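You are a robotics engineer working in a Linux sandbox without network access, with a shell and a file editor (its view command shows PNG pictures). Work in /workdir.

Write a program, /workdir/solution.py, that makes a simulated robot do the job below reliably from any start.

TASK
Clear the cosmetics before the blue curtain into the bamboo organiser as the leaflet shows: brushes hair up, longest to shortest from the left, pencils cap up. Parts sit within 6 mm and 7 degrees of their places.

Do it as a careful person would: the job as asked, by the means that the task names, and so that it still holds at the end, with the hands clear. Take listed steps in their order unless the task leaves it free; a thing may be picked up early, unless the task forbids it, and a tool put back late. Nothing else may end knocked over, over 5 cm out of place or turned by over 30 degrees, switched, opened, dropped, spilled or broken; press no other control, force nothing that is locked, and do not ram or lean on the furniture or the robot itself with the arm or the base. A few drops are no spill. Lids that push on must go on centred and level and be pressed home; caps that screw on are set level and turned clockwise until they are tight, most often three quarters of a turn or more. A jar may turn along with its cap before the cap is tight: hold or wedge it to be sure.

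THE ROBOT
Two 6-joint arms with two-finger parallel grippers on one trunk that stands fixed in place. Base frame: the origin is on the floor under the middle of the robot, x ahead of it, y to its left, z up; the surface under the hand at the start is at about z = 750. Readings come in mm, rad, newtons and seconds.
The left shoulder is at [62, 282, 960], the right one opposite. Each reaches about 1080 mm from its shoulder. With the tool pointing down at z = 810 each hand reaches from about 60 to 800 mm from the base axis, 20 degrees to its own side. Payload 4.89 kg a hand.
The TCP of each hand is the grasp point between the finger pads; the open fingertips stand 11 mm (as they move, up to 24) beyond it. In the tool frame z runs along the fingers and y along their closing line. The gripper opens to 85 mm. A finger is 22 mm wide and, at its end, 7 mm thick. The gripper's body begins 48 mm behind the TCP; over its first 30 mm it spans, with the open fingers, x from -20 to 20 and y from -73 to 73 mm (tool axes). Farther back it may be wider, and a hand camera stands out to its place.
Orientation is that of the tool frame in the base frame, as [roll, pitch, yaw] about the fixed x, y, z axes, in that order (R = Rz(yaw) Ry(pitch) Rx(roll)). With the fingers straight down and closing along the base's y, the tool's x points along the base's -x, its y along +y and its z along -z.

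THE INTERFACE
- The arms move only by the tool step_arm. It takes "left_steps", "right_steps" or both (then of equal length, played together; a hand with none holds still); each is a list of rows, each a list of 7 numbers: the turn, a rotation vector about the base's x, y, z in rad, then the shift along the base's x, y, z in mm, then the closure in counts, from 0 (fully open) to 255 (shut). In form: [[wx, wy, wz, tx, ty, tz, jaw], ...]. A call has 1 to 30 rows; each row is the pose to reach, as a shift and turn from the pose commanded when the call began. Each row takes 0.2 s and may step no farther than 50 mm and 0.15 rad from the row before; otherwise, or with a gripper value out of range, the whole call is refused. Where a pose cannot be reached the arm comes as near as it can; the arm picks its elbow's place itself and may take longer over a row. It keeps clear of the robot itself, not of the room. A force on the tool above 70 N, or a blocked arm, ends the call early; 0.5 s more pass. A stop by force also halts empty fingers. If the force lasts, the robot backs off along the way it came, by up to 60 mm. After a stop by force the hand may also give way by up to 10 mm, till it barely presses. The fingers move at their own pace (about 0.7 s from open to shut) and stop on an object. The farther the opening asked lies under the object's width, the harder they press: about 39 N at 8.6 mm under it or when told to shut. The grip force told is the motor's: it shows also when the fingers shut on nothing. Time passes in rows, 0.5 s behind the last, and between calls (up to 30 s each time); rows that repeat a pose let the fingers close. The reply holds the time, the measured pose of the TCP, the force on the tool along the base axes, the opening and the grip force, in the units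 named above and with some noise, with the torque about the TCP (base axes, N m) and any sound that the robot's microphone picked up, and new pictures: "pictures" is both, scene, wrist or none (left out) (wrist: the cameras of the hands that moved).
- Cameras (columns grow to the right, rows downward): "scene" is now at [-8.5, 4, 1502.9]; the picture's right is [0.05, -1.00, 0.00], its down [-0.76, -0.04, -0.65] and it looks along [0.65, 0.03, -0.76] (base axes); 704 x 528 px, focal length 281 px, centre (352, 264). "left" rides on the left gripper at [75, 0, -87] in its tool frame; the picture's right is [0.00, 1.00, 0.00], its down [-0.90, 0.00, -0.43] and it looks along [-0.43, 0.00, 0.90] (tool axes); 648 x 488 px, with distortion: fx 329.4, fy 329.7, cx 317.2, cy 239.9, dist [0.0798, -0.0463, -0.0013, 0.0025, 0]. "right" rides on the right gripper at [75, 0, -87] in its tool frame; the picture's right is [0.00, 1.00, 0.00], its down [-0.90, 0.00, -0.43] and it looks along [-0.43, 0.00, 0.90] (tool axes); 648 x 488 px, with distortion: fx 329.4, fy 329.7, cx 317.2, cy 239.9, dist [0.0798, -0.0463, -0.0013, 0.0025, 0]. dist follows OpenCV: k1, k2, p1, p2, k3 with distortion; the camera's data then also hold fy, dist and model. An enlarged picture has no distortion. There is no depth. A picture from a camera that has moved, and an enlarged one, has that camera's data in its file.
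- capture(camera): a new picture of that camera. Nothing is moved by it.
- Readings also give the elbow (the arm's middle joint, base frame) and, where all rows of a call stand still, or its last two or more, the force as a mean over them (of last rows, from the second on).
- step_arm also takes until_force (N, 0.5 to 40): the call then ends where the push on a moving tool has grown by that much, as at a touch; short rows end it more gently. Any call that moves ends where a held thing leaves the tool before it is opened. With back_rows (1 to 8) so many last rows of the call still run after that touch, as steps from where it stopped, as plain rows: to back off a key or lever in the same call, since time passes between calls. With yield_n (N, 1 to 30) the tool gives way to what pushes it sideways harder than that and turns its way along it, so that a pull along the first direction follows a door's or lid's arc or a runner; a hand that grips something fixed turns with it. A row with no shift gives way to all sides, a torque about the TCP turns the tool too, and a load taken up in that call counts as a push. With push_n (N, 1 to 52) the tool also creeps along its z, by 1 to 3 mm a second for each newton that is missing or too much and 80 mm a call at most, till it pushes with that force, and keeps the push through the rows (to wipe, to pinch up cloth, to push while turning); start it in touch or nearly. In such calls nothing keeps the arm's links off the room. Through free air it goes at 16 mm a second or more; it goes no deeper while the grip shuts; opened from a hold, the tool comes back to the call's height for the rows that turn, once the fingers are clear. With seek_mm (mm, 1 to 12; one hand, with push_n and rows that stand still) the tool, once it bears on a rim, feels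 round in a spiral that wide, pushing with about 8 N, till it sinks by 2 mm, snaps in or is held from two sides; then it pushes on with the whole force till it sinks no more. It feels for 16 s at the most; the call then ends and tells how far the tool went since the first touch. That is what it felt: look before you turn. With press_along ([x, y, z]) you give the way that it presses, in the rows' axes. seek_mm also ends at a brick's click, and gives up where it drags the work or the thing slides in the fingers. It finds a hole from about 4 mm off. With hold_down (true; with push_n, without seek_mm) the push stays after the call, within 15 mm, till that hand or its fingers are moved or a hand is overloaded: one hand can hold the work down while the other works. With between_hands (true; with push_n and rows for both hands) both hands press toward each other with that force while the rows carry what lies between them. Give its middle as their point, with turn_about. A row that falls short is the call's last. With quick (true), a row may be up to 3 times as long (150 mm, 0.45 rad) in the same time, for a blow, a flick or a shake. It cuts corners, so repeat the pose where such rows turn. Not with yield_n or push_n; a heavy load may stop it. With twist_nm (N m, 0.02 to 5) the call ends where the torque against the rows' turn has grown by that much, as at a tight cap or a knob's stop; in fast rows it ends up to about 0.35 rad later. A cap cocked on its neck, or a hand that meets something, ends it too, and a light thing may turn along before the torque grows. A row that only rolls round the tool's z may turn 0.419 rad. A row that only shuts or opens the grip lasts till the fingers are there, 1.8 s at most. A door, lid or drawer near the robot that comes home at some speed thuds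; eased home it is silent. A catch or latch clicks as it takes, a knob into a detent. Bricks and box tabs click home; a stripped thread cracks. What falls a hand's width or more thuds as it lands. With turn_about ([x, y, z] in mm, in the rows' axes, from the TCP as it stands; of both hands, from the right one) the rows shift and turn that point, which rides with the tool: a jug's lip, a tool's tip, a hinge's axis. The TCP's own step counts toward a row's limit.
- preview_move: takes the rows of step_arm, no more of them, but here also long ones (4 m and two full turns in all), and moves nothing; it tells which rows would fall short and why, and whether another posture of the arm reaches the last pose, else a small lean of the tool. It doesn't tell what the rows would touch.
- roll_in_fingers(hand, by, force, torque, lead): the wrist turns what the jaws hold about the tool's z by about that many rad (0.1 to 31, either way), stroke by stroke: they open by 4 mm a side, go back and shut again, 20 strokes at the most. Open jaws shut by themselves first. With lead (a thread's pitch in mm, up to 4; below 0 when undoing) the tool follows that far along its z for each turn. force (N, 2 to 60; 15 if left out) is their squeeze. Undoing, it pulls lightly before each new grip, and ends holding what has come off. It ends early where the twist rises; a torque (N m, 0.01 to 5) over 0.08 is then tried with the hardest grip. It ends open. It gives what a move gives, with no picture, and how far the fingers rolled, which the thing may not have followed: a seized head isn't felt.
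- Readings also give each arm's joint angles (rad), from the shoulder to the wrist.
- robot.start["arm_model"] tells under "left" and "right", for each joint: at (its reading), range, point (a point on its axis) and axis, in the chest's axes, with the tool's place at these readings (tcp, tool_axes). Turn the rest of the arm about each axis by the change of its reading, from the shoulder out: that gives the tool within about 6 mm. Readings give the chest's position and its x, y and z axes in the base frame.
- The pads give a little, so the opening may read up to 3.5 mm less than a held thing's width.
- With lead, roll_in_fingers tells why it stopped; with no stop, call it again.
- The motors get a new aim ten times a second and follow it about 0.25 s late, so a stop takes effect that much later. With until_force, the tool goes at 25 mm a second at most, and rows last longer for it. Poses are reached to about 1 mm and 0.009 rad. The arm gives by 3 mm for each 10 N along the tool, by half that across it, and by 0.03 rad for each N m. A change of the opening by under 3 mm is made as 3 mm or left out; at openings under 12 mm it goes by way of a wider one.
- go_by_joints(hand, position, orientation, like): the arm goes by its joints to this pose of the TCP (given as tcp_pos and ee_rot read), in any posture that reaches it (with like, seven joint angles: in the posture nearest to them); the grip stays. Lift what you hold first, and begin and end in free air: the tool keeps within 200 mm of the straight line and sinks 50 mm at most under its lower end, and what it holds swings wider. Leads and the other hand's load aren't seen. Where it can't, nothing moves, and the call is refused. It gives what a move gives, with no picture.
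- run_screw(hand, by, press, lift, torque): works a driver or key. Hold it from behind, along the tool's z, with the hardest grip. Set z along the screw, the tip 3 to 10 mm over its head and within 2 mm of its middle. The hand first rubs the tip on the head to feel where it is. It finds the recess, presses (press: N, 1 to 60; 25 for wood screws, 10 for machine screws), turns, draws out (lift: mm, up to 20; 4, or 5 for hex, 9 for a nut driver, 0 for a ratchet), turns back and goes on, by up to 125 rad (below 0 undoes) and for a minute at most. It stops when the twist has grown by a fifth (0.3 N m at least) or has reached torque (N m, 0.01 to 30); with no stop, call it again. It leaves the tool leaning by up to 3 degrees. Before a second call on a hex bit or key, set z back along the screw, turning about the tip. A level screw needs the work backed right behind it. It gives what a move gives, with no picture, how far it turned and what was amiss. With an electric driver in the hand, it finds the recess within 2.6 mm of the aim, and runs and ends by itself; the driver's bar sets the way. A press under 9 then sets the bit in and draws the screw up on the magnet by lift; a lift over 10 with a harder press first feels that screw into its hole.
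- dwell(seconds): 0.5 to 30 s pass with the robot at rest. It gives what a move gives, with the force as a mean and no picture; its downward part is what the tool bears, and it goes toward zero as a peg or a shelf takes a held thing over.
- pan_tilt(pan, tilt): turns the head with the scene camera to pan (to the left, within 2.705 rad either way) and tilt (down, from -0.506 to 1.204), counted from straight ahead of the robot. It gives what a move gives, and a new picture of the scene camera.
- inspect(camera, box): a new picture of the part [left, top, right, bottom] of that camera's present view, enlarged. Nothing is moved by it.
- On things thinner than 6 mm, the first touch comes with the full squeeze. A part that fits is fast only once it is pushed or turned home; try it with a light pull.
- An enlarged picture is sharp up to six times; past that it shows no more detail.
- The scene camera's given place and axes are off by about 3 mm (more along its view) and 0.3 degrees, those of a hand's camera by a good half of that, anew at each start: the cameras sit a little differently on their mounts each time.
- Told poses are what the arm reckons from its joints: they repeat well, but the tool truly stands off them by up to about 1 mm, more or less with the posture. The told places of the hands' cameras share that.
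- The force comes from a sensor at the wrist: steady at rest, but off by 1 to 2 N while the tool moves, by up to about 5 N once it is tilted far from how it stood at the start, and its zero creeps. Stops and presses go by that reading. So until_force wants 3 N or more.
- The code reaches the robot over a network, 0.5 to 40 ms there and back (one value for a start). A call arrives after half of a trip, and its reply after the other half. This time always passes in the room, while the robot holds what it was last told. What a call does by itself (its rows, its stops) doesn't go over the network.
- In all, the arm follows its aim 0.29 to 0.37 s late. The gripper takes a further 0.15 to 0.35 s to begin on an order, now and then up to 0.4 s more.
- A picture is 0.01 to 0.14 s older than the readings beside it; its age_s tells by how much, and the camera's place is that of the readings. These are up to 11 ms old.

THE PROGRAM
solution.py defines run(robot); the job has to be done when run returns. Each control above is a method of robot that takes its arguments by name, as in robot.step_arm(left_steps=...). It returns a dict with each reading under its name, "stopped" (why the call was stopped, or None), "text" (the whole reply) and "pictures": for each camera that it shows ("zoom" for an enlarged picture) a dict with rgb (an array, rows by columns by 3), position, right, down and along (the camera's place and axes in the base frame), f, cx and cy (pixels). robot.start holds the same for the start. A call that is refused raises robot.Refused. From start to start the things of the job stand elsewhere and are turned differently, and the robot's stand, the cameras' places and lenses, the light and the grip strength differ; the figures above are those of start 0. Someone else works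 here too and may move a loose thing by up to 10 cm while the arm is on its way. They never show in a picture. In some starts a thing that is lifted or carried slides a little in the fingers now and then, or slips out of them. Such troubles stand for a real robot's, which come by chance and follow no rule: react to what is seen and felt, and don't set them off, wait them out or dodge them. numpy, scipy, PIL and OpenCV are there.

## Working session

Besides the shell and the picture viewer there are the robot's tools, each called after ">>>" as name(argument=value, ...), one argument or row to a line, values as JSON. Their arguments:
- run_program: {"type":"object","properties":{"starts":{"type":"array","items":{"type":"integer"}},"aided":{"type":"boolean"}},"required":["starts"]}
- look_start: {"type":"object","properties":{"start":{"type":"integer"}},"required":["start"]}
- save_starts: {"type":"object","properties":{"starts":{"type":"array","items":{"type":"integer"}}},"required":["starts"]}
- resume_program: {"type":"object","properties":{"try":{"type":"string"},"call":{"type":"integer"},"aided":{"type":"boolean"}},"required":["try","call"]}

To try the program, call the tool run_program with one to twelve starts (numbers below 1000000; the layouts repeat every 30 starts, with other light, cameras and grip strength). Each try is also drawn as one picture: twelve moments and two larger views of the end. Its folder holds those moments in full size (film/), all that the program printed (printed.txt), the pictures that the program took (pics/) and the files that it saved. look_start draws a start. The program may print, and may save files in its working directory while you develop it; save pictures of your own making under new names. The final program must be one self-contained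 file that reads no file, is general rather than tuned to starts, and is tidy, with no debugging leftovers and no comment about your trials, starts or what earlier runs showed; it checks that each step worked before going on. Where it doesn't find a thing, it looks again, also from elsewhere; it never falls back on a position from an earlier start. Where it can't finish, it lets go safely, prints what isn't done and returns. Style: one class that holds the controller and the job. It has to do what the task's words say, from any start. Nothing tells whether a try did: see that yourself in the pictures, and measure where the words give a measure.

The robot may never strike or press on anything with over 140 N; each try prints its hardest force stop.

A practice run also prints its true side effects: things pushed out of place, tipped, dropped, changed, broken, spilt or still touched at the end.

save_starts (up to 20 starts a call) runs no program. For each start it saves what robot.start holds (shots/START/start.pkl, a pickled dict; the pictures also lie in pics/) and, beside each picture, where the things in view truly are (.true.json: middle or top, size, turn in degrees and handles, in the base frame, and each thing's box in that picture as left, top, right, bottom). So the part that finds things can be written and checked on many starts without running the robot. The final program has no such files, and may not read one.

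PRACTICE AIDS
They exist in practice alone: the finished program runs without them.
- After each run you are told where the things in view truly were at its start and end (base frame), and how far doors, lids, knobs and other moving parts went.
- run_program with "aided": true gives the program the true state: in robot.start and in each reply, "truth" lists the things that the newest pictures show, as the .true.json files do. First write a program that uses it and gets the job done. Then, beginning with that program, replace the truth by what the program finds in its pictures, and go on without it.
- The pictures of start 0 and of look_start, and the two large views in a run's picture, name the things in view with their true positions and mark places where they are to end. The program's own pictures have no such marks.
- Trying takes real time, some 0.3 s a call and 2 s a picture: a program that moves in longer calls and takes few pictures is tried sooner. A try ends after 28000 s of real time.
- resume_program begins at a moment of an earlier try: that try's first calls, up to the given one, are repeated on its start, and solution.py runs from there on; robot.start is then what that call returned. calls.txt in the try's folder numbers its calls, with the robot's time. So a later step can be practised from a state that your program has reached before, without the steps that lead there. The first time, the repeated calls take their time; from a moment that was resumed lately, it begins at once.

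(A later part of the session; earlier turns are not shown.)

```bash
cd /workdir && cat src/j_look.py src/k_handle.py; cat dev/x3.py dev/build.sh
```

```text
    # ------------------------------------------------------------ looking

    def view(self, camera):
        """What a camera sees now."""
        picture = self.robot.capture(camera=camera)['pictures'][camera]
        return self.prepared(camera, picture)

    def prepared(self, camera, picture):
        view = remounted(make_view(picture), self.mount[camera])
        if camera in SIDES:
            hide_hand(view, self.tool(camera), self.readings[camera + '_grip_width'])
        return view

    def zoom(self, camera, view, points, most=4.0):
        """The part of a camera's present view that shows these points, enlarged."""
        pixels, size = project(view, points), np.array(view.free.shape[::-1])
        low, high = np.clip([pixels.min(0), pixels.max(0)], 0, size)
        half = size / 2 * np.clip(1.05 * np.max((high - low) / size), 1 / most, 0.98)
        centre = np.clip((low + high) / 2, half, size - half)
        box = [int(edge) for edge in (*(centre - half), *(centre + half))]
        return self.prepared(camera, self.robot.inspect(camera=camera, box=box)['pictures']['zoom'])

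    def head_mosaic(self, points):
        """The head's view of these points, put together from enlarged tiles of equal exposure."""
        whole = self.robot.capture(camera='scene')['pictures']['scene']['rgb']
        pixels, size, tile = project(self.head, points), np.array(whole.shape[1::-1]), (128, 96)
        low, high = np.clip([pixels.min(0), pixels.max(0)], 0, size)
        counts = np.ceil((high - low) / tile - 0.1).astype(int).clip(1)
        first = np.clip((low + high - counts * tile) / 2, 0, size - counts * tile).astype(int)
        pictures = []
        for j, i in np.ndindex(*counts[::-1]):
            left, top = (first + np.multiply(tile, (i, j))).tolist()
            box = [left, top, left + tile[0], top + tile[1]]
            picture = self.robot.inspect(camera='scene', box=box)['pictures']['zoom']
            gain = whole[top:box[3], left:box[2]].mean((0, 1)) / picture['rgb'].mean((0, 1))
            pictures.append({**picture, 'rgb': picture['rgb'] * gain})
        rows = np.reshape([one['rgb'] for one in pictures], (*counts[::-1], *whole.shape))
        return self.prepared('scene', {**pictures[0], 'rgb': np.vstack([np.hstack(row) for row in rows])})

    def masked(self, view, subject=None, organiser=True):
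        """A copy of a view in which what may hide the subject is marked."""
        view = SimpleNamespace(**vars(view) | dict(free=view.free.copy()))
        farthest = np.inf
        if subject and self.in_hole(subject):
            farthest = np.linalg.norm((subject.pose[:3, 3] - view.eye)[:2])
        elif organiser:
            hide_organiser(view, self.site)
        for thing in self.things:
            if (thing.pose is not None and thing is not subject
                    and np.linalg.norm((thing.pose[:3, 3] - view.eye)[:2]) < farthest):
                hide_thing(view, thing, thing.pose)
        return view

    def find_organiser(self):
        """Finds the organiser with the head camera, turning the head if need be."""
        for pan, tilt in (0.0, 0.8), (0.4, 0.8), (0.0, 0.6), (-0.4, 0.8):
            self.head = self.prepared('scene', self.robot.pan_tilt(pan=pan, tilt=tilt)['pictures']['scene'])
            site = find_bamboo(self.head)
            if site is not None:
                close = self.zoom('scene', self.head, organiser_corners(site), 6.0)
                self.move_site(fit_organiser([close], site, (9, 9, 0, 0.04), 0, (12, 8, 6, 4, 3, 2))[0])
                return True
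        return False

    def calibrate(self, side, stands, site_spread):
        """Looks at the organiser from several stands and fits it and the hand camera's mount."""
        views = []
        for place, yaw, tilt in stands:
            if self.travel(side, tool_pose(carry(self.site, place), yaw, tilt)):
                close = self.zoom(side, self.view(side), organiser_corners(self.site))
                views.append(self.masked(close, organiser=False))
        if len(views) < 2:
            return False
        reaches = (10, 7, 5, 4, 3, 2, 1.5) if max(site_spread) > 1 else (5, 4, 3, 2, 1.5)
        site, mount, support = fit_organiser(views, self.site, site_spread, 1.7, reaches)
        if support < 0.4:
            return False
        self.move_site(site)
        self.mount[side] += mount
        return True

    def measure_organiser(self):
        """Measures the organiser, and by it how the three cameras sit on their mounts."""
        for _ in range(3):
            self.park('right', 'left')
            if not self.find_organiser():
                return False
            if self.home is None:
                self.home = pose(self.site[:3, 3] * (1, 1, 0))
            if self.calibrate('left', LEFT_STANDS, (5, 5, 0.4, 0.03)):
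                break
        else:
            return False
        if np.linalg.norm(self.site[:2, 3] - self.home[:2, 3]) < 18:
            self.home = pose(self.site[:3, 3] * (1, 1, 0))
        self.park('left')
        close = self.masked(self.zoom('scene', self.head, organiser_corners(self.site), 6.0), organiser=False)
        self.mount['scene'] += fit_organiser([close], self.site, (0,) * 4, 3.0, (12, 8, 6, 4, 3, 2))[1]
        self.calibrate('right', RIGHT_STANDS, (0.3, 0.3, 0.3, 0.001))
        self.site_known = self.doubtful = True
        return True

    def table_grid(self):
        """Points 2 mm apart on the table before the curtain."""
        x, y = np.meshgrid(np.arange(-128, 212, 2), np.arange(-850, -138, 2), indexing='ij')
        return np.dstack([x, y, 0 * x + TABLE]) + self.home[:3, 3]

    def search(self, *views):
        """Looks in these views for the things whose places are not known."""
        grid = self.table_grid()
        for names in SEARCH_ORDER:
            group = [thing for thing in self.missing() if thing.name in names]
            for thing, at, _ in identify(map(self.masked, views), group, grid) if group else ():
                thing.pose = at

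    def scan(self, views):
        """Looks for missing jars and bottles by their outlines alone, the plainest first."""
        while views:
            finds = [(*scan_table([self.masked(view) for view in views], thing, self.table_grid()), thing)
                     for thing in self.missing() if not thing.lies]
            evidence, at, thing = max(finds, key=lambda find: find[0], default=(0, None, None))
            if evidence < 0.18:
                return
            thing.pose = at

    def drop_absent(self, view, things):
        """Gives up the places of things that a view should show and does not."""
        for thing in things:
            at, score, share = fit_resting(self.masked(view, thing), thing, thing.pose, 3, False)
            if share > 0.6 and score < PRESENT:
                self.lose(thing)

    def look_down(self, point, attempt=0):
        """Takes a hand to where its camera looks down on a point. Returns which hand, or None."""
        solids, stands = self.obstacles(), []
        for side, short in itertools.product(SIDES, (15, 60, 105)):
            way = unit((point - shoulder(side)) * (1, 1, 0))
            stand = tool_pose(point * (1, 1, 0) - short * way + CRUISE * UP, np.arctan2(way[1], way[0]) / 2)
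            if clearance(side, stand, 85, solids)[0] > 10:
                stands.append((side, stand))
        for side, stand in stands[attempt % max(len(stands), 1):]:
            if self.travel(side, stand, gap=85):
                return side
        return None

    def measure(self, side, view, thing):
        """Measures a resting thing that a hand's camera shows. Returns whether that worked."""
        open_view, at = self.masked(view, thing), thing.pose
        for _ in range(4):
            start, (at, score, share) = at, fit_resting(open_view, thing, at, 8, not thing.measured)
            if np.linalg.norm(middle(thing, at) - middle(thing, start)) < 7:
                break
        if share > 0.35 and score < PRESENT:
            thing.decoys += [] if thing.measured else [middle(thing)]
            self.lose(thing)
        if share < 0.2 or score < PRESENT:
            return False
        close = self.masked(self.zoom(side, view, surroundings(thing, at)), thing)
        at, score, _ = max((fit_resting(close, thing, at, span, False) for span in (1.5, 7)),
                           key=lambda fit: fit[1])
        if score < PRESENT + 0.05:
            return False
        if thing.measured:
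            turned = at if np.linalg.norm(middle(thing, at) - middle(thing)) < 8 else None
        else:
            turned = turned_right(close, thing, at)
        thing.measured = turned is not None
        thing.pose = turned if thing.measured else at
        return thing.measured

    def examine(self, thing):
        """Measures a thing from above, and with it those close by that are not measured yet."""
        for attempt in range(4):
            if thing.measured or thing.pose is None:
                return
            centre = middle(thing)
            side = self.look_down(centre, 2 * attempt + attempt // 2)
            if side:
                view = self.view(side)
                for other in [thing] + [other for other in self.loose() if other is not thing]:
                    if not other.measured and np.linalg.norm((middle(other) - centre)[:2]) < 115:
                        self.measure(side, view, other)

    def examine_all(self):
        for thing in sorted(self.loose(), key=lambda thing: -middle(thing)[1]):
            self.examine(thing)

    def stands_in_hole(self, thing, view):
        """Whether a view shows the thing in its hole; None if it shows too little of it."""
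        known, stowed = thing.pose, thing.stowed
        thing.pose, thing.stowed = self.seat(thing), True
        if known is not None:
            thing.pose[:3, :3] = known[:3, :3]
        at, score, share = fit_leaning(self.masked(view, thing), thing, thing.pose)
        if share > 0.2 and score > PRESENT:
            thing.pose = at
            return True
        thing.pose, thing.stowed = known, stowed
        return False if share > 0.2 else None

    def check_holes(self, things):
        """Looks at these things' holes from several stands; a thing is lost if none shows it there."""
        absent = set()
        for place, yaw, tilt in CHECK_STANDS:
            if things and self.travel('left', tool_pose(carry(self.site, place), yaw, tilt), gap=85):
                view = self.view('left')
                verdicts = {thing: self.stands_in_hole(thing, view) for thing in things}
                absent |= {thing for thing in things if verdicts[thing] is False}
                things = [thing for thing in things if not verdicts[thing]]
        for thing in absent.intersection(things):
            self.lose(thing)

    def survey(self, attempt):
        """Checks the whole table with the head camera; the hands look for what that misses."""
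        self.park('right', 'left')
        view = self.head_mosaic(carry(self.home, TABLE_SPAN))
        self.drop_absent(view, self.loose())
        self.search(view)
        self.examine_all()
        if self.missing():
            sides = (self.look_down(carry(self.home, station), 2 * attempt) for station in STATIONS)
            views = [self.view(side) for side in sides if side]
            self.scan(views)
            self.search(*views)
            self.examine_all()
        self.doubtful = False

    def locate(self, thing):
        """Makes sure of what lies on the table. Returns whether this thing's place is known."""
        for attempt in range(4):
            if self.doubtful or thing.pose is None:
                self.survey(attempt)
            self.examine(thing)
            if thing.pose is not None:
                return True
        return False

    # ------------------------------------------------------------ handling

    def holds(self, side, thing):
        return 0.5 * girth(thing) < self.readings[side + '_grip_width'] < girth(thing) + 3

    def height_over(self, side, tool):
        return self.tool(side)[2, 3] - tool[2, 3]

    def rise(self, side, height):
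        return self.glide(side, shifted(self.tool(side), height * UP), step=25)

    def aim(self, thing, grip):
        """Takes a last look from above the grip. Returns the tool pose to grip at, or None."""
        side = grip.side
        above = shifted(grip.tool, look_height(thing) * UP)
        wide = 85 if clearance(side, above, 85, self.obstacles())[0] > 3 else grip.gap
        if not self.travel(side, above, gap=wide):
            return None
        if abs(self.readings[side + '_grip_width'] - wide) > 4:
            self.set_gap(side, wide)
        view = self.view(side)
        if not self.measure(side, view, thing):
            thing.measured = False
            return None
        self.drop_absent(view, [other for other in self.loose() if other is not thing
                                and np.linalg.norm(middle(other) - grip.tool[:3, 3]) < 170])
        tool = grip_options(thing, thing.pose, grip.to_stand)[0][grip.index]
        room = clearance(side, tool, grip.gap, self.obstacles(thing)[1:], lifts=(0, 25, 60))[0]
        return tool if near(tool, grip.tool, 10, 0.17) and room > -0.5 and not self.doubtful else None

    def grasp(self, thing, grip):
        """Takes a thing into the hand. Returns whether it is held."""
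        side, tool = grip.side, self.aim(thing, grip)
        if tool is None:
            return False
        height = self.height_over(side, tool)
        self.glide(side, shifted(tool, height * UP), gap=grip.gap)
        self.set_gap(side, grip.gap)
        free = not self.feel_down(side, shifted(tool, 3 * thing.lies * UP), 4.5, 4.0)
        if free and thing.lies:  # the fingertips find the table and stay just off it
            self.feel_down(side, shifted(tool, -4 * UP), 0.8)
            free = self.height_over(side, tool) < 1.5
            self.rise(side, 0.8)
        if free:
            self.set_gap(side, 0)
            if self.holds(side, thing):
                thing.held, thing.pose, thing.stowed = np.linalg.inv(tool) @ thing.pose, None, False
                return True
            self.set_gap(side, grip.gap)
        self.rise(side, height)
        thing.measured, self.doubtful = False, True
        return False

    def let_go(self, side, thing, gap):
        """Opens the fingers on a thing that rests, and notes where it was left."""
        thing.pose, thing.held = self.tool(side) @ thing.held, None
        self.set_gap(side, gap)

    def lay_down(self, thing, grip, spot):
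        """Sets the held thing down at a free spot."""
        side, tool = grip.side, spot @ np.linalg.inv(thing.held)
        for _ in range(2):
            if self.travel(side, shifted(tool, 20 * UP), thing) or not self.holds(side, thing):
                break
        if not self.holds(side, thing):
            return self.lose(thing)
        there = np.linalg.norm((self.tool(side) - tool)[:2, 3]) < 5
        foot = shifted(self.tool(side), -self.height_over(side, tool) * UP)
        if not self.feel_down(side, shifted(foot, 5 * UP), 2.5, 4.0):
            self.feel_down(side, shifted(foot, -5 * UP), 0.8)
        self.rise(side, 0.6)
        thing.measured = abs(self.height_over(side, tool)) < 3
        self.let_go(side, thing, grip.gap)
        self.rise(side, 60)
        thing.pose = spot
        if not there:
            self.lose(thing)

    def put_aside(self, thing, grip):
        """Sets the held thing down where there is room to take it up afresh."""
        origin, solids = grip.tool @ thing.held, self.obstacles(thing)
        spots = np.array(self.free_spots(thing, origin, solids) + [origin])
        index = next(self.open_spots(grip, spots @ np.linalg.inv(thing.held), solids), -1)
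        self.lay_down(thing, grip, spots[index])

    def look_at_hole(self, thing):
        """Measures the held thing and the organiser anew. Returns whether both were seen."""
        view, tool = self.view('left'), self.tool('left')
        at, score, _ = fit_held(view, thing, tool)
        if score < PRESENT:
            return False
        thing.held = np.linalg.inv(tool) @ at
        hide_thing(view, thing, at)
        site, _, support = fit_organiser([self.masked(view, organiser=False)], self.site,
                                         (1, 1, 0, 0.004), 0, (3, 2, 1.5))
        if support > 0.4:
            self.move_site(site)
        self.site_known = support > 0.2
        return self.site_known

    def insert(self, thing):
        """Lowers the held thing into its hole and lets go. Returns whether it got there."""
        tool = self.seating(thing, thing.held, self.obstacles(thing))[0]
        turn, rim = np.linalg.inv(self.seat(thing)) @ tool @ thing.held, thing.depth
        if not self.travel('left', shifted(tool, (rim + 18) * UP), thing):
            return False
        for _ in range(2):
            if not (self.holds('left', thing) and self.look_at_hole(thing)):
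                return False
            tool = self.seat(thing) @ turn @ np.linalg.inv(thing.held)
            hover = shifted(tool, (rim + 12) * UP)
            self.glide('left', hover, hover, step=6)
            for height, step, force in (rim - 6, 1.2, 4.0), (min(rim - 7, 7), 4.0, 7.0), (-8, 0.8, 3.0):
                if self.feel_down('left', shifted(tool, height * UP), step, force):
                    break
            if self.height_over('left', tool) < 0.55 * rim and self.holds('left', thing):
                self.let_go('left', thing, opening(thing, True))
                return True
            self.glide('left', shifted(hover, 6 * UP), step=15)
        return False

    def withdraw(self, thing):
        """Draws the open hand back from a thing in its hole, and checks that it stands there."""
        back = drawn_back(thing, self.tool('left'))
        self.glide('left', back, back, step=12)
        thing.stowed = True
        if not self.stands_in_hole(thing, self.view('left')):
            self.check_holes([thing])
        if thing.stowed and thing.nozzle:
            thing.measured = False
            self.examine(thing)
            thing.stowed = thing.stowed and thing.pose[:3, 0] @ self.site[:3, 0] > np.cos(0.07)

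    def stow(self, thing):
        """Gets one thing into its hole, clearing the way to it if need be."""
        for _ in range(12):
            if thing.stowed or not (self.site_known or self.measure_organiser()):
                return
            move = self.locate(thing) and self.next_move(thing)
            if not move:
                return
            load, grip, spot = move[:3]
            if not self.grasp(load, grip):
                self.failed[grip.side].append(grip.tool)
            elif spot is not None:
                self.lay_down(load, grip, spot)
            elif self.insert(load):
                self.withdraw(load)
            else:
                self.put_aside(load, grip)

    def let_down(self):
        """Lowers whatever a hand still holds until it rests, and lets go of it."""
        for side, thing in itertools.product(SIDES, self.things):
            if thing.held is not None and self.holds(side, thing):
                tool = self.tool(side)
                self.feel_down(side, shifted(tool, (TABLE - tool[2, 3]) * UP), 2.0)
                self.let_go(side, thing, opening(thing))
                self.rise(side, 60)

    def work(self):
        """Does the job, going over it once more if the last look finds something amiss."""
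        try:
            for _ in range(2):
                self.failed = {'left': [], 'right': []}
                for thing in self.things:
                    self.stow(thing)
                if self.site_known:
                    self.check_holes([thing for thing in self.things if thing.stowed])
                if all(thing.stowed for thing in self.things):
                    break
        except self.robot.Refused as refusal:
            print('The robot refused a move:', refusal)
            self.let_down()
        self.park('right', 'left')
        left = [thing.name for thing in self.things if not thing.stowed]
        print('Not done: ' + ', '.join(left) if left else 'All is in the organiser.')


def run(robot):
    Tidier(robot).work()


# ================= debugging harness
import pickle, time, traceback
np.set_printoptions(suppress=True, precision=1, linewidth=170)
class Spy:
    def __init__(s, robot): s.r=robot; s.n=0; s.start=robot.start; s.Refused=robot.Refused; s.truth=robot.start.get('truth'); s.t=0
    def __getattr__(s, k):
        f=getattr(s.r,k)
        def g(**a):
            out=f(**a); s.n+=1; s.t=out.get('t',s.t)
            if out.get('truth') is not None and out.get('pictures'): s.truth=out['truth']
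            if out.get('stopped') or 'sound' in out.get('text','').lower() or 'heard' in out.get('text','').lower():
                side='left' if 'left_steps' in a else 'right'
                snd=[l for l in out.get('text','').split('\n') if 'sound' in l.lower() or 'heard' in l.lower()]
                log('   stop', str(out.get('stopped'))[:70], snd, np.array(out.get(side+'_contact_force',0)), out.get(side+'_grip_width'))
            odd=[k for k in out if 'reach' in k or 'short' in k]
            if odd or 'reach' in out.get('text','') or 'short' in out.get('text',''): log('   REACH',[(k,out[k]) for k in odd],[l[:160] for l in out.get('text','').split('\n') if 'reach' in l or 'short' in l])
            return out
        return g
KEEP=None
LOG=open('log.txt','w'); REC=[]; G={}; NOTE=[]
def log(*a): print(f"{G['spy'].n:4d} {G['spy'].t:6.1f}",*a,file=LOG,flush=True)
def state(j): return dict(site=j.site,home=j.home,mount={k:v.copy() for k,v in j.mount.items()},things={t.name:(t.pose,t.held,t.stowed,t.measured) for t in j.things},
    readings={k:v for k,v in j.readings.items() if k not in('pictures','text','arm_model','truth')},truth=G['spy'].truth,n=G['spy'].n)
def true_of(t):
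    T=G['spy'].truth
    T=T.get('things') if isinstance(T,dict) else T
    for x in T or []:
        if x['name']==t.name: return x
def vs_truth(t,at):
    x=true_of(t)
    return '' if not x else f"true-est {np.array(x['centre'])-middle(t,at)} tilt {x['tilt']} yaw {x['yaw']}"
def watch(name):
    f=globals()[name]
    def g(view,thing,*a):
        out=f(view,thing,*a)
        if not G.get('quiet'):
            start=a[0]@thing.held if name=='fit_held' else a[0]
            d=(np.linalg.inv(start)@out[0]); d=carry(d,(0,0,thing.length/2))-(0,0,thing.length/2)
            REC.append(dict(kind=name,pic=view.pic,name=thing.name,args=a,out=out,held=thing.held))
            if name!='fit_resting' or a[1]!=3 or out[1]<.45 and out[2]>.6: log('  ',name,thing.name,a[1:] ,'d',d,f'score {out[1]:.2f} share {out[2]:.2f}',vs_truth(thing,out[0]))
        return out
    globals()[name]=g
for _n in ('fit_resting','fit_held','fit_leaning'): watch(_n)
_fo=fit_organiser
def fit_organiser(views,site,*a):
    out=_fo(views,site,*a); log('   organiser',(out[0]-site)[:3,3],f'yaw {1e3*(out[0][1,0]-site[1,0]):.1f} sup {out[2]:.2f}',out[0][:3,3]); return out
for _n in ('cap_evidence','nozzle_turn'):
    def _w(f,n):
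        def g(view,thing,at):
            o=f(view,thing,at); log('  ',n,thing.name,o and round(float(o),3)); REC.append(dict(kind=n,pic=view.pic,name=thing.name,args=(at,),out=o)); return o
        return g
    globals()[_n]=_w(globals()[_n],_n)
class Debug(Tidier):
    def prepared(s,camera,picture):
        v=super().prepared(camera,picture); v.pic=G['spy'].n; REC.append(dict(kind='pic',camera=camera,**state(s))); return v
    def search(s,*v):
        G['quiet']=True; m=s.missing(); super().search(*v); G['quiet']=False
        log('search',len(v),'found',[t.name for t in m if t.pose is not None] if len(m)<16 else '..','missing',[t.name for t in s.missing()])
    def scan(s,v):
        m=s.missing(); super().scan(v); log('scan found',[t.name for t in m if t.pose is not None])
    def lose(s,t):
        log('LOSE',t.name); NOTE.append(f'lose {t.name}@{G["spy"].n}'); super().lose(t)
    def route(s,side,a,b,*r):
        o=super().route(side,a,b,*r)
        if o is None: log('NOROUTE',side,to_state(a),to_state(b)); NOTE.append(f'noroute@{G["spy"].n}'); REC.append(dict(kind='noroute',side=side,a=a,b=b,**state(s)))
        return o
    def is_at(s,side,goal):
        o=super().is_at(side,goal); e=np.linalg.norm((goal-s.tool(side))[:3,3])
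        if not o and e<60: log('   not at',side,(s.tool(side)-goal)[:3,3],to_state(goal)*[1,1,1,57,57,57])
        return o
    def next_move(s,t):
        t0=time.process_time(); REC.append(dict(kind='plan',name=t.name,**state(s))); m=super().next_move(t)
        log('PLAN',t.name,'->',m and (m[0].name,m[1].side,'room %.1f gap %.0f'%(m[1].room,m[1].gap),to_state(m[1].tool)*[1,1,1,57,57,57],None if m[2] is None else middle(m[0],m[2])),'%.1fs'%(time.process_time()-t0))
        if not m: NOTE.append('noplan '+t.name)
        return m
    def feel_down(s,side,goal,*a):
        o=super().feel_down(side,goal,*a); log('   feel',a,o,'left to go',(s.tool(side)-goal)[:3,3],'F',np.array(s.readings[side+'_contact_force'])); return o
def _wrap(n):
    def g(s,*a):
        o=getattr(Tidier,n)(s,*a); nm=a[0].name if a and isinstance(a[0],Thing) else ''
        log(n.upper(),nm,o,'w',s.readings['left_grip_width'],s.readings['right_grip_width'])
        if o is False: NOTE.append(f'{n} {nm} failed@{G["spy"].n}')
        return o
    setattr(Debug,n,g)
for _n in ('grasp','insert','put_aside','lay_down','withdraw','survey','measure_organiser','check_holes'): _wrap(_n)
def _lg(s,side,t,gap):
    Tidier.let_go(s,side,t,gap); d=np.linalg.inv(s.seat(t))@t.pose
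    if s.in_hole(t): log('   RELEASE',t.name,'foot',d[:3,3],'lean',np.degrees(d[:2,2])); REC.append(dict(kind='release',name=t.name,pose=t.pose,site=s.site,tool=s.tool(side),n=G['spy'].n))
Debug.let_go=_lg
def run(robot):
    G['spy']=Spy(robot); j=Debug(G['spy'])
    try: j.work()
    except Exception: traceback.print_exc(); log(traceback.format_exc())
    REC.append(dict(kind='end',**state(j))); pickle.dump(REC,open('rec.pkl','wb')); print(f"t {G['spy'].t:.0f} calls {G['spy'].n}",'; '.join(NOTE[:25]))
#!/bin/bash
# build.sh [extra files]: solution.py = src parts + extras
cd /workdir; cat src/*.py "$@" > solution.py; python3 -m py_compile solution.py
```

```bash
cd /workdir && export OMP_NUM_THREADS=1 OPENBLAS_NUM_THREADS=1; cat dev/h10.py; cat dev/rec.py; python3 dev/h10.py 'runs/019_*' | cut -c1-190 | head -80
```

```text
# errors (truth - estimate) along the view and across it: looks from above, looks at the grip, held fits
from rec import *
from collections import defaultdict
S=defaultdict(list)
for d in sorted(sum((glob.glob(g) for g in sys.argv[1:]),[])):
    R=Run(d); last={}
    for r in R.rec:
        if r['kind'] in('fit_held','fit_resting'):
            n=r['pic']
            if n not in R.pics: continue
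            P=R.pics[n]; x=R.true(n,r['name'])
            if not x or P['camera']=='scene' or r['out'][1]<.4: continue
            t=Thing(r['name']); j=R.job(n); tool=j.tool(P['camera']); y=unit(tool[:3,1]*(1,1,0)); f=np.cross(y,UP); c=np.array(x['centre'])
            e=lambda at:[(c-middle(t,at))@f,(c-middle(t,at))@y]
            if r['kind']=='fit_held':
                if x['tilt']<3 and np.abs(e(tool@r['held'])).max()<6: S[r['name'],'held'].append(e(tool@r['held'])+e(r['out'][0]))
            elif r['args'][1]==1.5 and not t.lies and not P['things'][t.name][2]:
                top=tool[2,3]>990; 
                if np.abs(e(r['out'][0])).max()<6:
                    prev=P['things'][t.name][0]
                    S[r['name'],'top' if top else 'aim'].append(e(prev)+e(r['out'][0]))
for name in THINGS:
    for k in('top','aim','held'):
        a=np.array(S[name,k])
        if len(a): print(f'{name:20s} {k:5s} {len(a):3d} before {a[:,:2].mean(0)} sd {a[:,:2].std(0)}   after {a[:,2:].mean(0)} sd {a[:,2:].std(0)}')
from lib import *
import pickle
class Run:
    def __init__(s,run):
        s.dir=run if '/' in run else glob.glob(f'/workdir/runs/{run}*')[0]; s.rec=pickle.load(open(s.dir+'/rec.pkl','rb'))
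        s.pics={r['n']:r for r in s.rec if r['kind']=='pic'}
        calls=[int(l.split()[0]) for l in open(s.dir+'/calls.txt') if l.split()[0].isdigit() and l.split()[3] in ('capture','inspect','pan_tilt')]
        s.files=dict(zip(calls,sorted(glob.glob(s.dir+'/pics/*.png'),key=lambda f:int(os.path.basename(f).split('_')[0]))[3:]))
    def file(s,n): return s.files[n]
    def job(s,r):
        r=s.pics[r] if not isinstance(r,dict) else r
        class R: start=r['readings']
        j=Tidier(R); j.site,j.home,j.mount=r['site'],r['home'],r['mount']
        for t in j.things: t.pose,t.held,t.stowed,t.measured=r['things'][t.name]
        j.by={t.name:t for t in j.things}; return j
    def view(s,n):
        j=s.job(n); return j,j.prepared(s.pics[n]['camera'],load(s.file(n)))
    def im(s,n,g=.65,k=1):
        im=gam(load(s.file(n))['rgb'],g)[:,:,::-1].copy()
        return im if k==1 else cv2.resize(im,None,fx=k,fy=k,interpolation=cv2.INTER_CUBIC)
    def fits(s,n): return [r for r in s.rec if r.get('pic')==n and r['kind'].startswith('fit')]
    def show(s,n,k=1,only=None):
        j,v=s.view(n); im=s.im(n,k=k)
        for r in s.fits(n):
            if only and r['name']!=only or r['kind']=='fit_resting' and r['args'][1]==3 and not only: continue
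            draw(im,v,j.by[r['name']],r['out'][0],(0,255,255),k)
        cv2.putText(im,str(n),(4,16),0,.55,(255,255,255)); return im
    def true(s,n,name):
        T=s.pics[n]['truth']; T=T.get('things') if isinstance(T,dict) else T
        return next((x for x in T or [] if x['name']==name),None)
if __name__=='__main__':
    R=Run(sys.argv[1]); ns=[int(a) for a in sys.argv[2:]]; mont([R.show(n) for n in ns],'/workdir/pics/a.png',min(3,len(ns)))
powder brush         held   12 before [ 0.69 -0.08] sd [0.38 0.39]   after [0.69 0.32] sd [0.38 0.85]
eyeliner brush       held   11 before [ 0.29 -0.31] sd [0.3  0.51]   after [0.29 0.17] sd [0.3  0.92]
eyebrow brush        held   12 before [ 0.44 -0.07] sd [0.32 0.34]   after [0.44 0.06] sd [0.32 0.48]
blush brush          held   12 before [-0.04  0.02] sd [0.32 0.41]   after [-0.04  0.17] sd [0.32 0.83]
lip brush            held   11 before [ 0.3  -0.06] sd [0.44 0.33]   after [ 0.3  -0.15] sd [0.44 0.9 ]
eyeshadow brush      held    1 before [-0.02  0.1 ] sd [0. 0.]   after [-0.02 -0.72] sd [0. 0.]
lip balm             held   12 before [ 0.22 -0.11] sd [0.37 0.29]   after [0.22 0.08] sd [0.37 0.72]
eyeliner pen         held   12 before [ 0.38 -0.09] sd [0.27 0.41]   after [0.38 0.09] sd [0.27 0.99]
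eyebrow pencil       held   12 before [ 0.11 -0.28] sd [0.55 0.44]   after [0.11 0.23] sd [0.55 0.68]
lip liner            held   15 before [0.07 0.43] sd [0.34 0.78]   after [0.07 0.75] sd [0.34 1.3 ]
toner bottle         top    12 before [-1.78  2.93] sd [1.91 2.16]   after [ 0.22 -0.15] sd [0.91 0.99]
toner bottle         aim    19 before [0.3  0.06] sd [0.95 1.03]   after [0.93 0.21] sd [1.25 0.94]
toner bottle         held   15 before [ 0.15 -0.08] sd [1.93 0.51]   after [-1.49  0.15] sd [0.54 0.75]
lotion pump bottle   top    14 before [-1.96  3.3 ] sd [1.42 1.5 ]   after [0.11 0.03] sd [0.63 0.79]
lotion pump bottle   aim    29 before [-0.13  0.18] sd [1.26 0.98]   after [1.26 0.32] sd [1.06 0.8 ]
lotion pump bottle   held   21 before [0.85 0.01] sd [1.74 0.5 ]   after [-1.2   0.23] sd [0.84 0.8 ]
face cream jar       top    14 before [-3.01  0.71] sd [1.6  0.77]   after [-0.41  0.52] sd [0.78 0.72]
face cream jar       aim    17 before [-0.29  0.22] sd [1.04 0.63]   after [-0.51  0.16] sd [0.79 0.61]
face cream jar       held   13 before [-0.47  0.17] sd [0.91 0.44]   after [-0.98  0.49] sd [1.08 0.94]
cleansing balm jar   top    13 before [-1.46  1.43] sd [0.86 0.69]   after [0.53 0.07] sd [0.67 0.69]
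cleansing balm jar   aim    14 before [ 0.3  -1.19] sd [1.33 3.08]   after [0.72 0.23] sd [0.45 0.81]
cleansing balm jar   held   12 before [ 0.67 -0.02] sd [0.5  0.47]   after [0.63 0.22] sd [0.52 0.78]
face powder jar      top    13 before [-2.8   2.61] sd [0.84 1.16]   after [0.33 0.25] sd [0.58 0.84]
face powder jar      aim    14 before [0.45 0.16] sd [0.49 0.69]   after [0.16 0.38] sd [0.83 0.72]
face powder jar      held   12 before [ 0.32 -0.15] sd [0.74 0.24]   after [-0.39 -0.09] sd [0.57 0.87]
foundation bottle    top    13 before [-0.34  0.69] sd [0.85 0.74]   after [ 0.37 -0.27] sd [0.73 0.83]
foundation bottle    aim    15 before [-0.6  1.5] sd [1.86 3.31]   after [0.09 0.4 ] sd [0.59 1.17]
foundation bottle    held   13 before [ 0.44 -0.04] sd [0.75 0.42]   after [0.79 0.27] sd [0.75 0.64]
```

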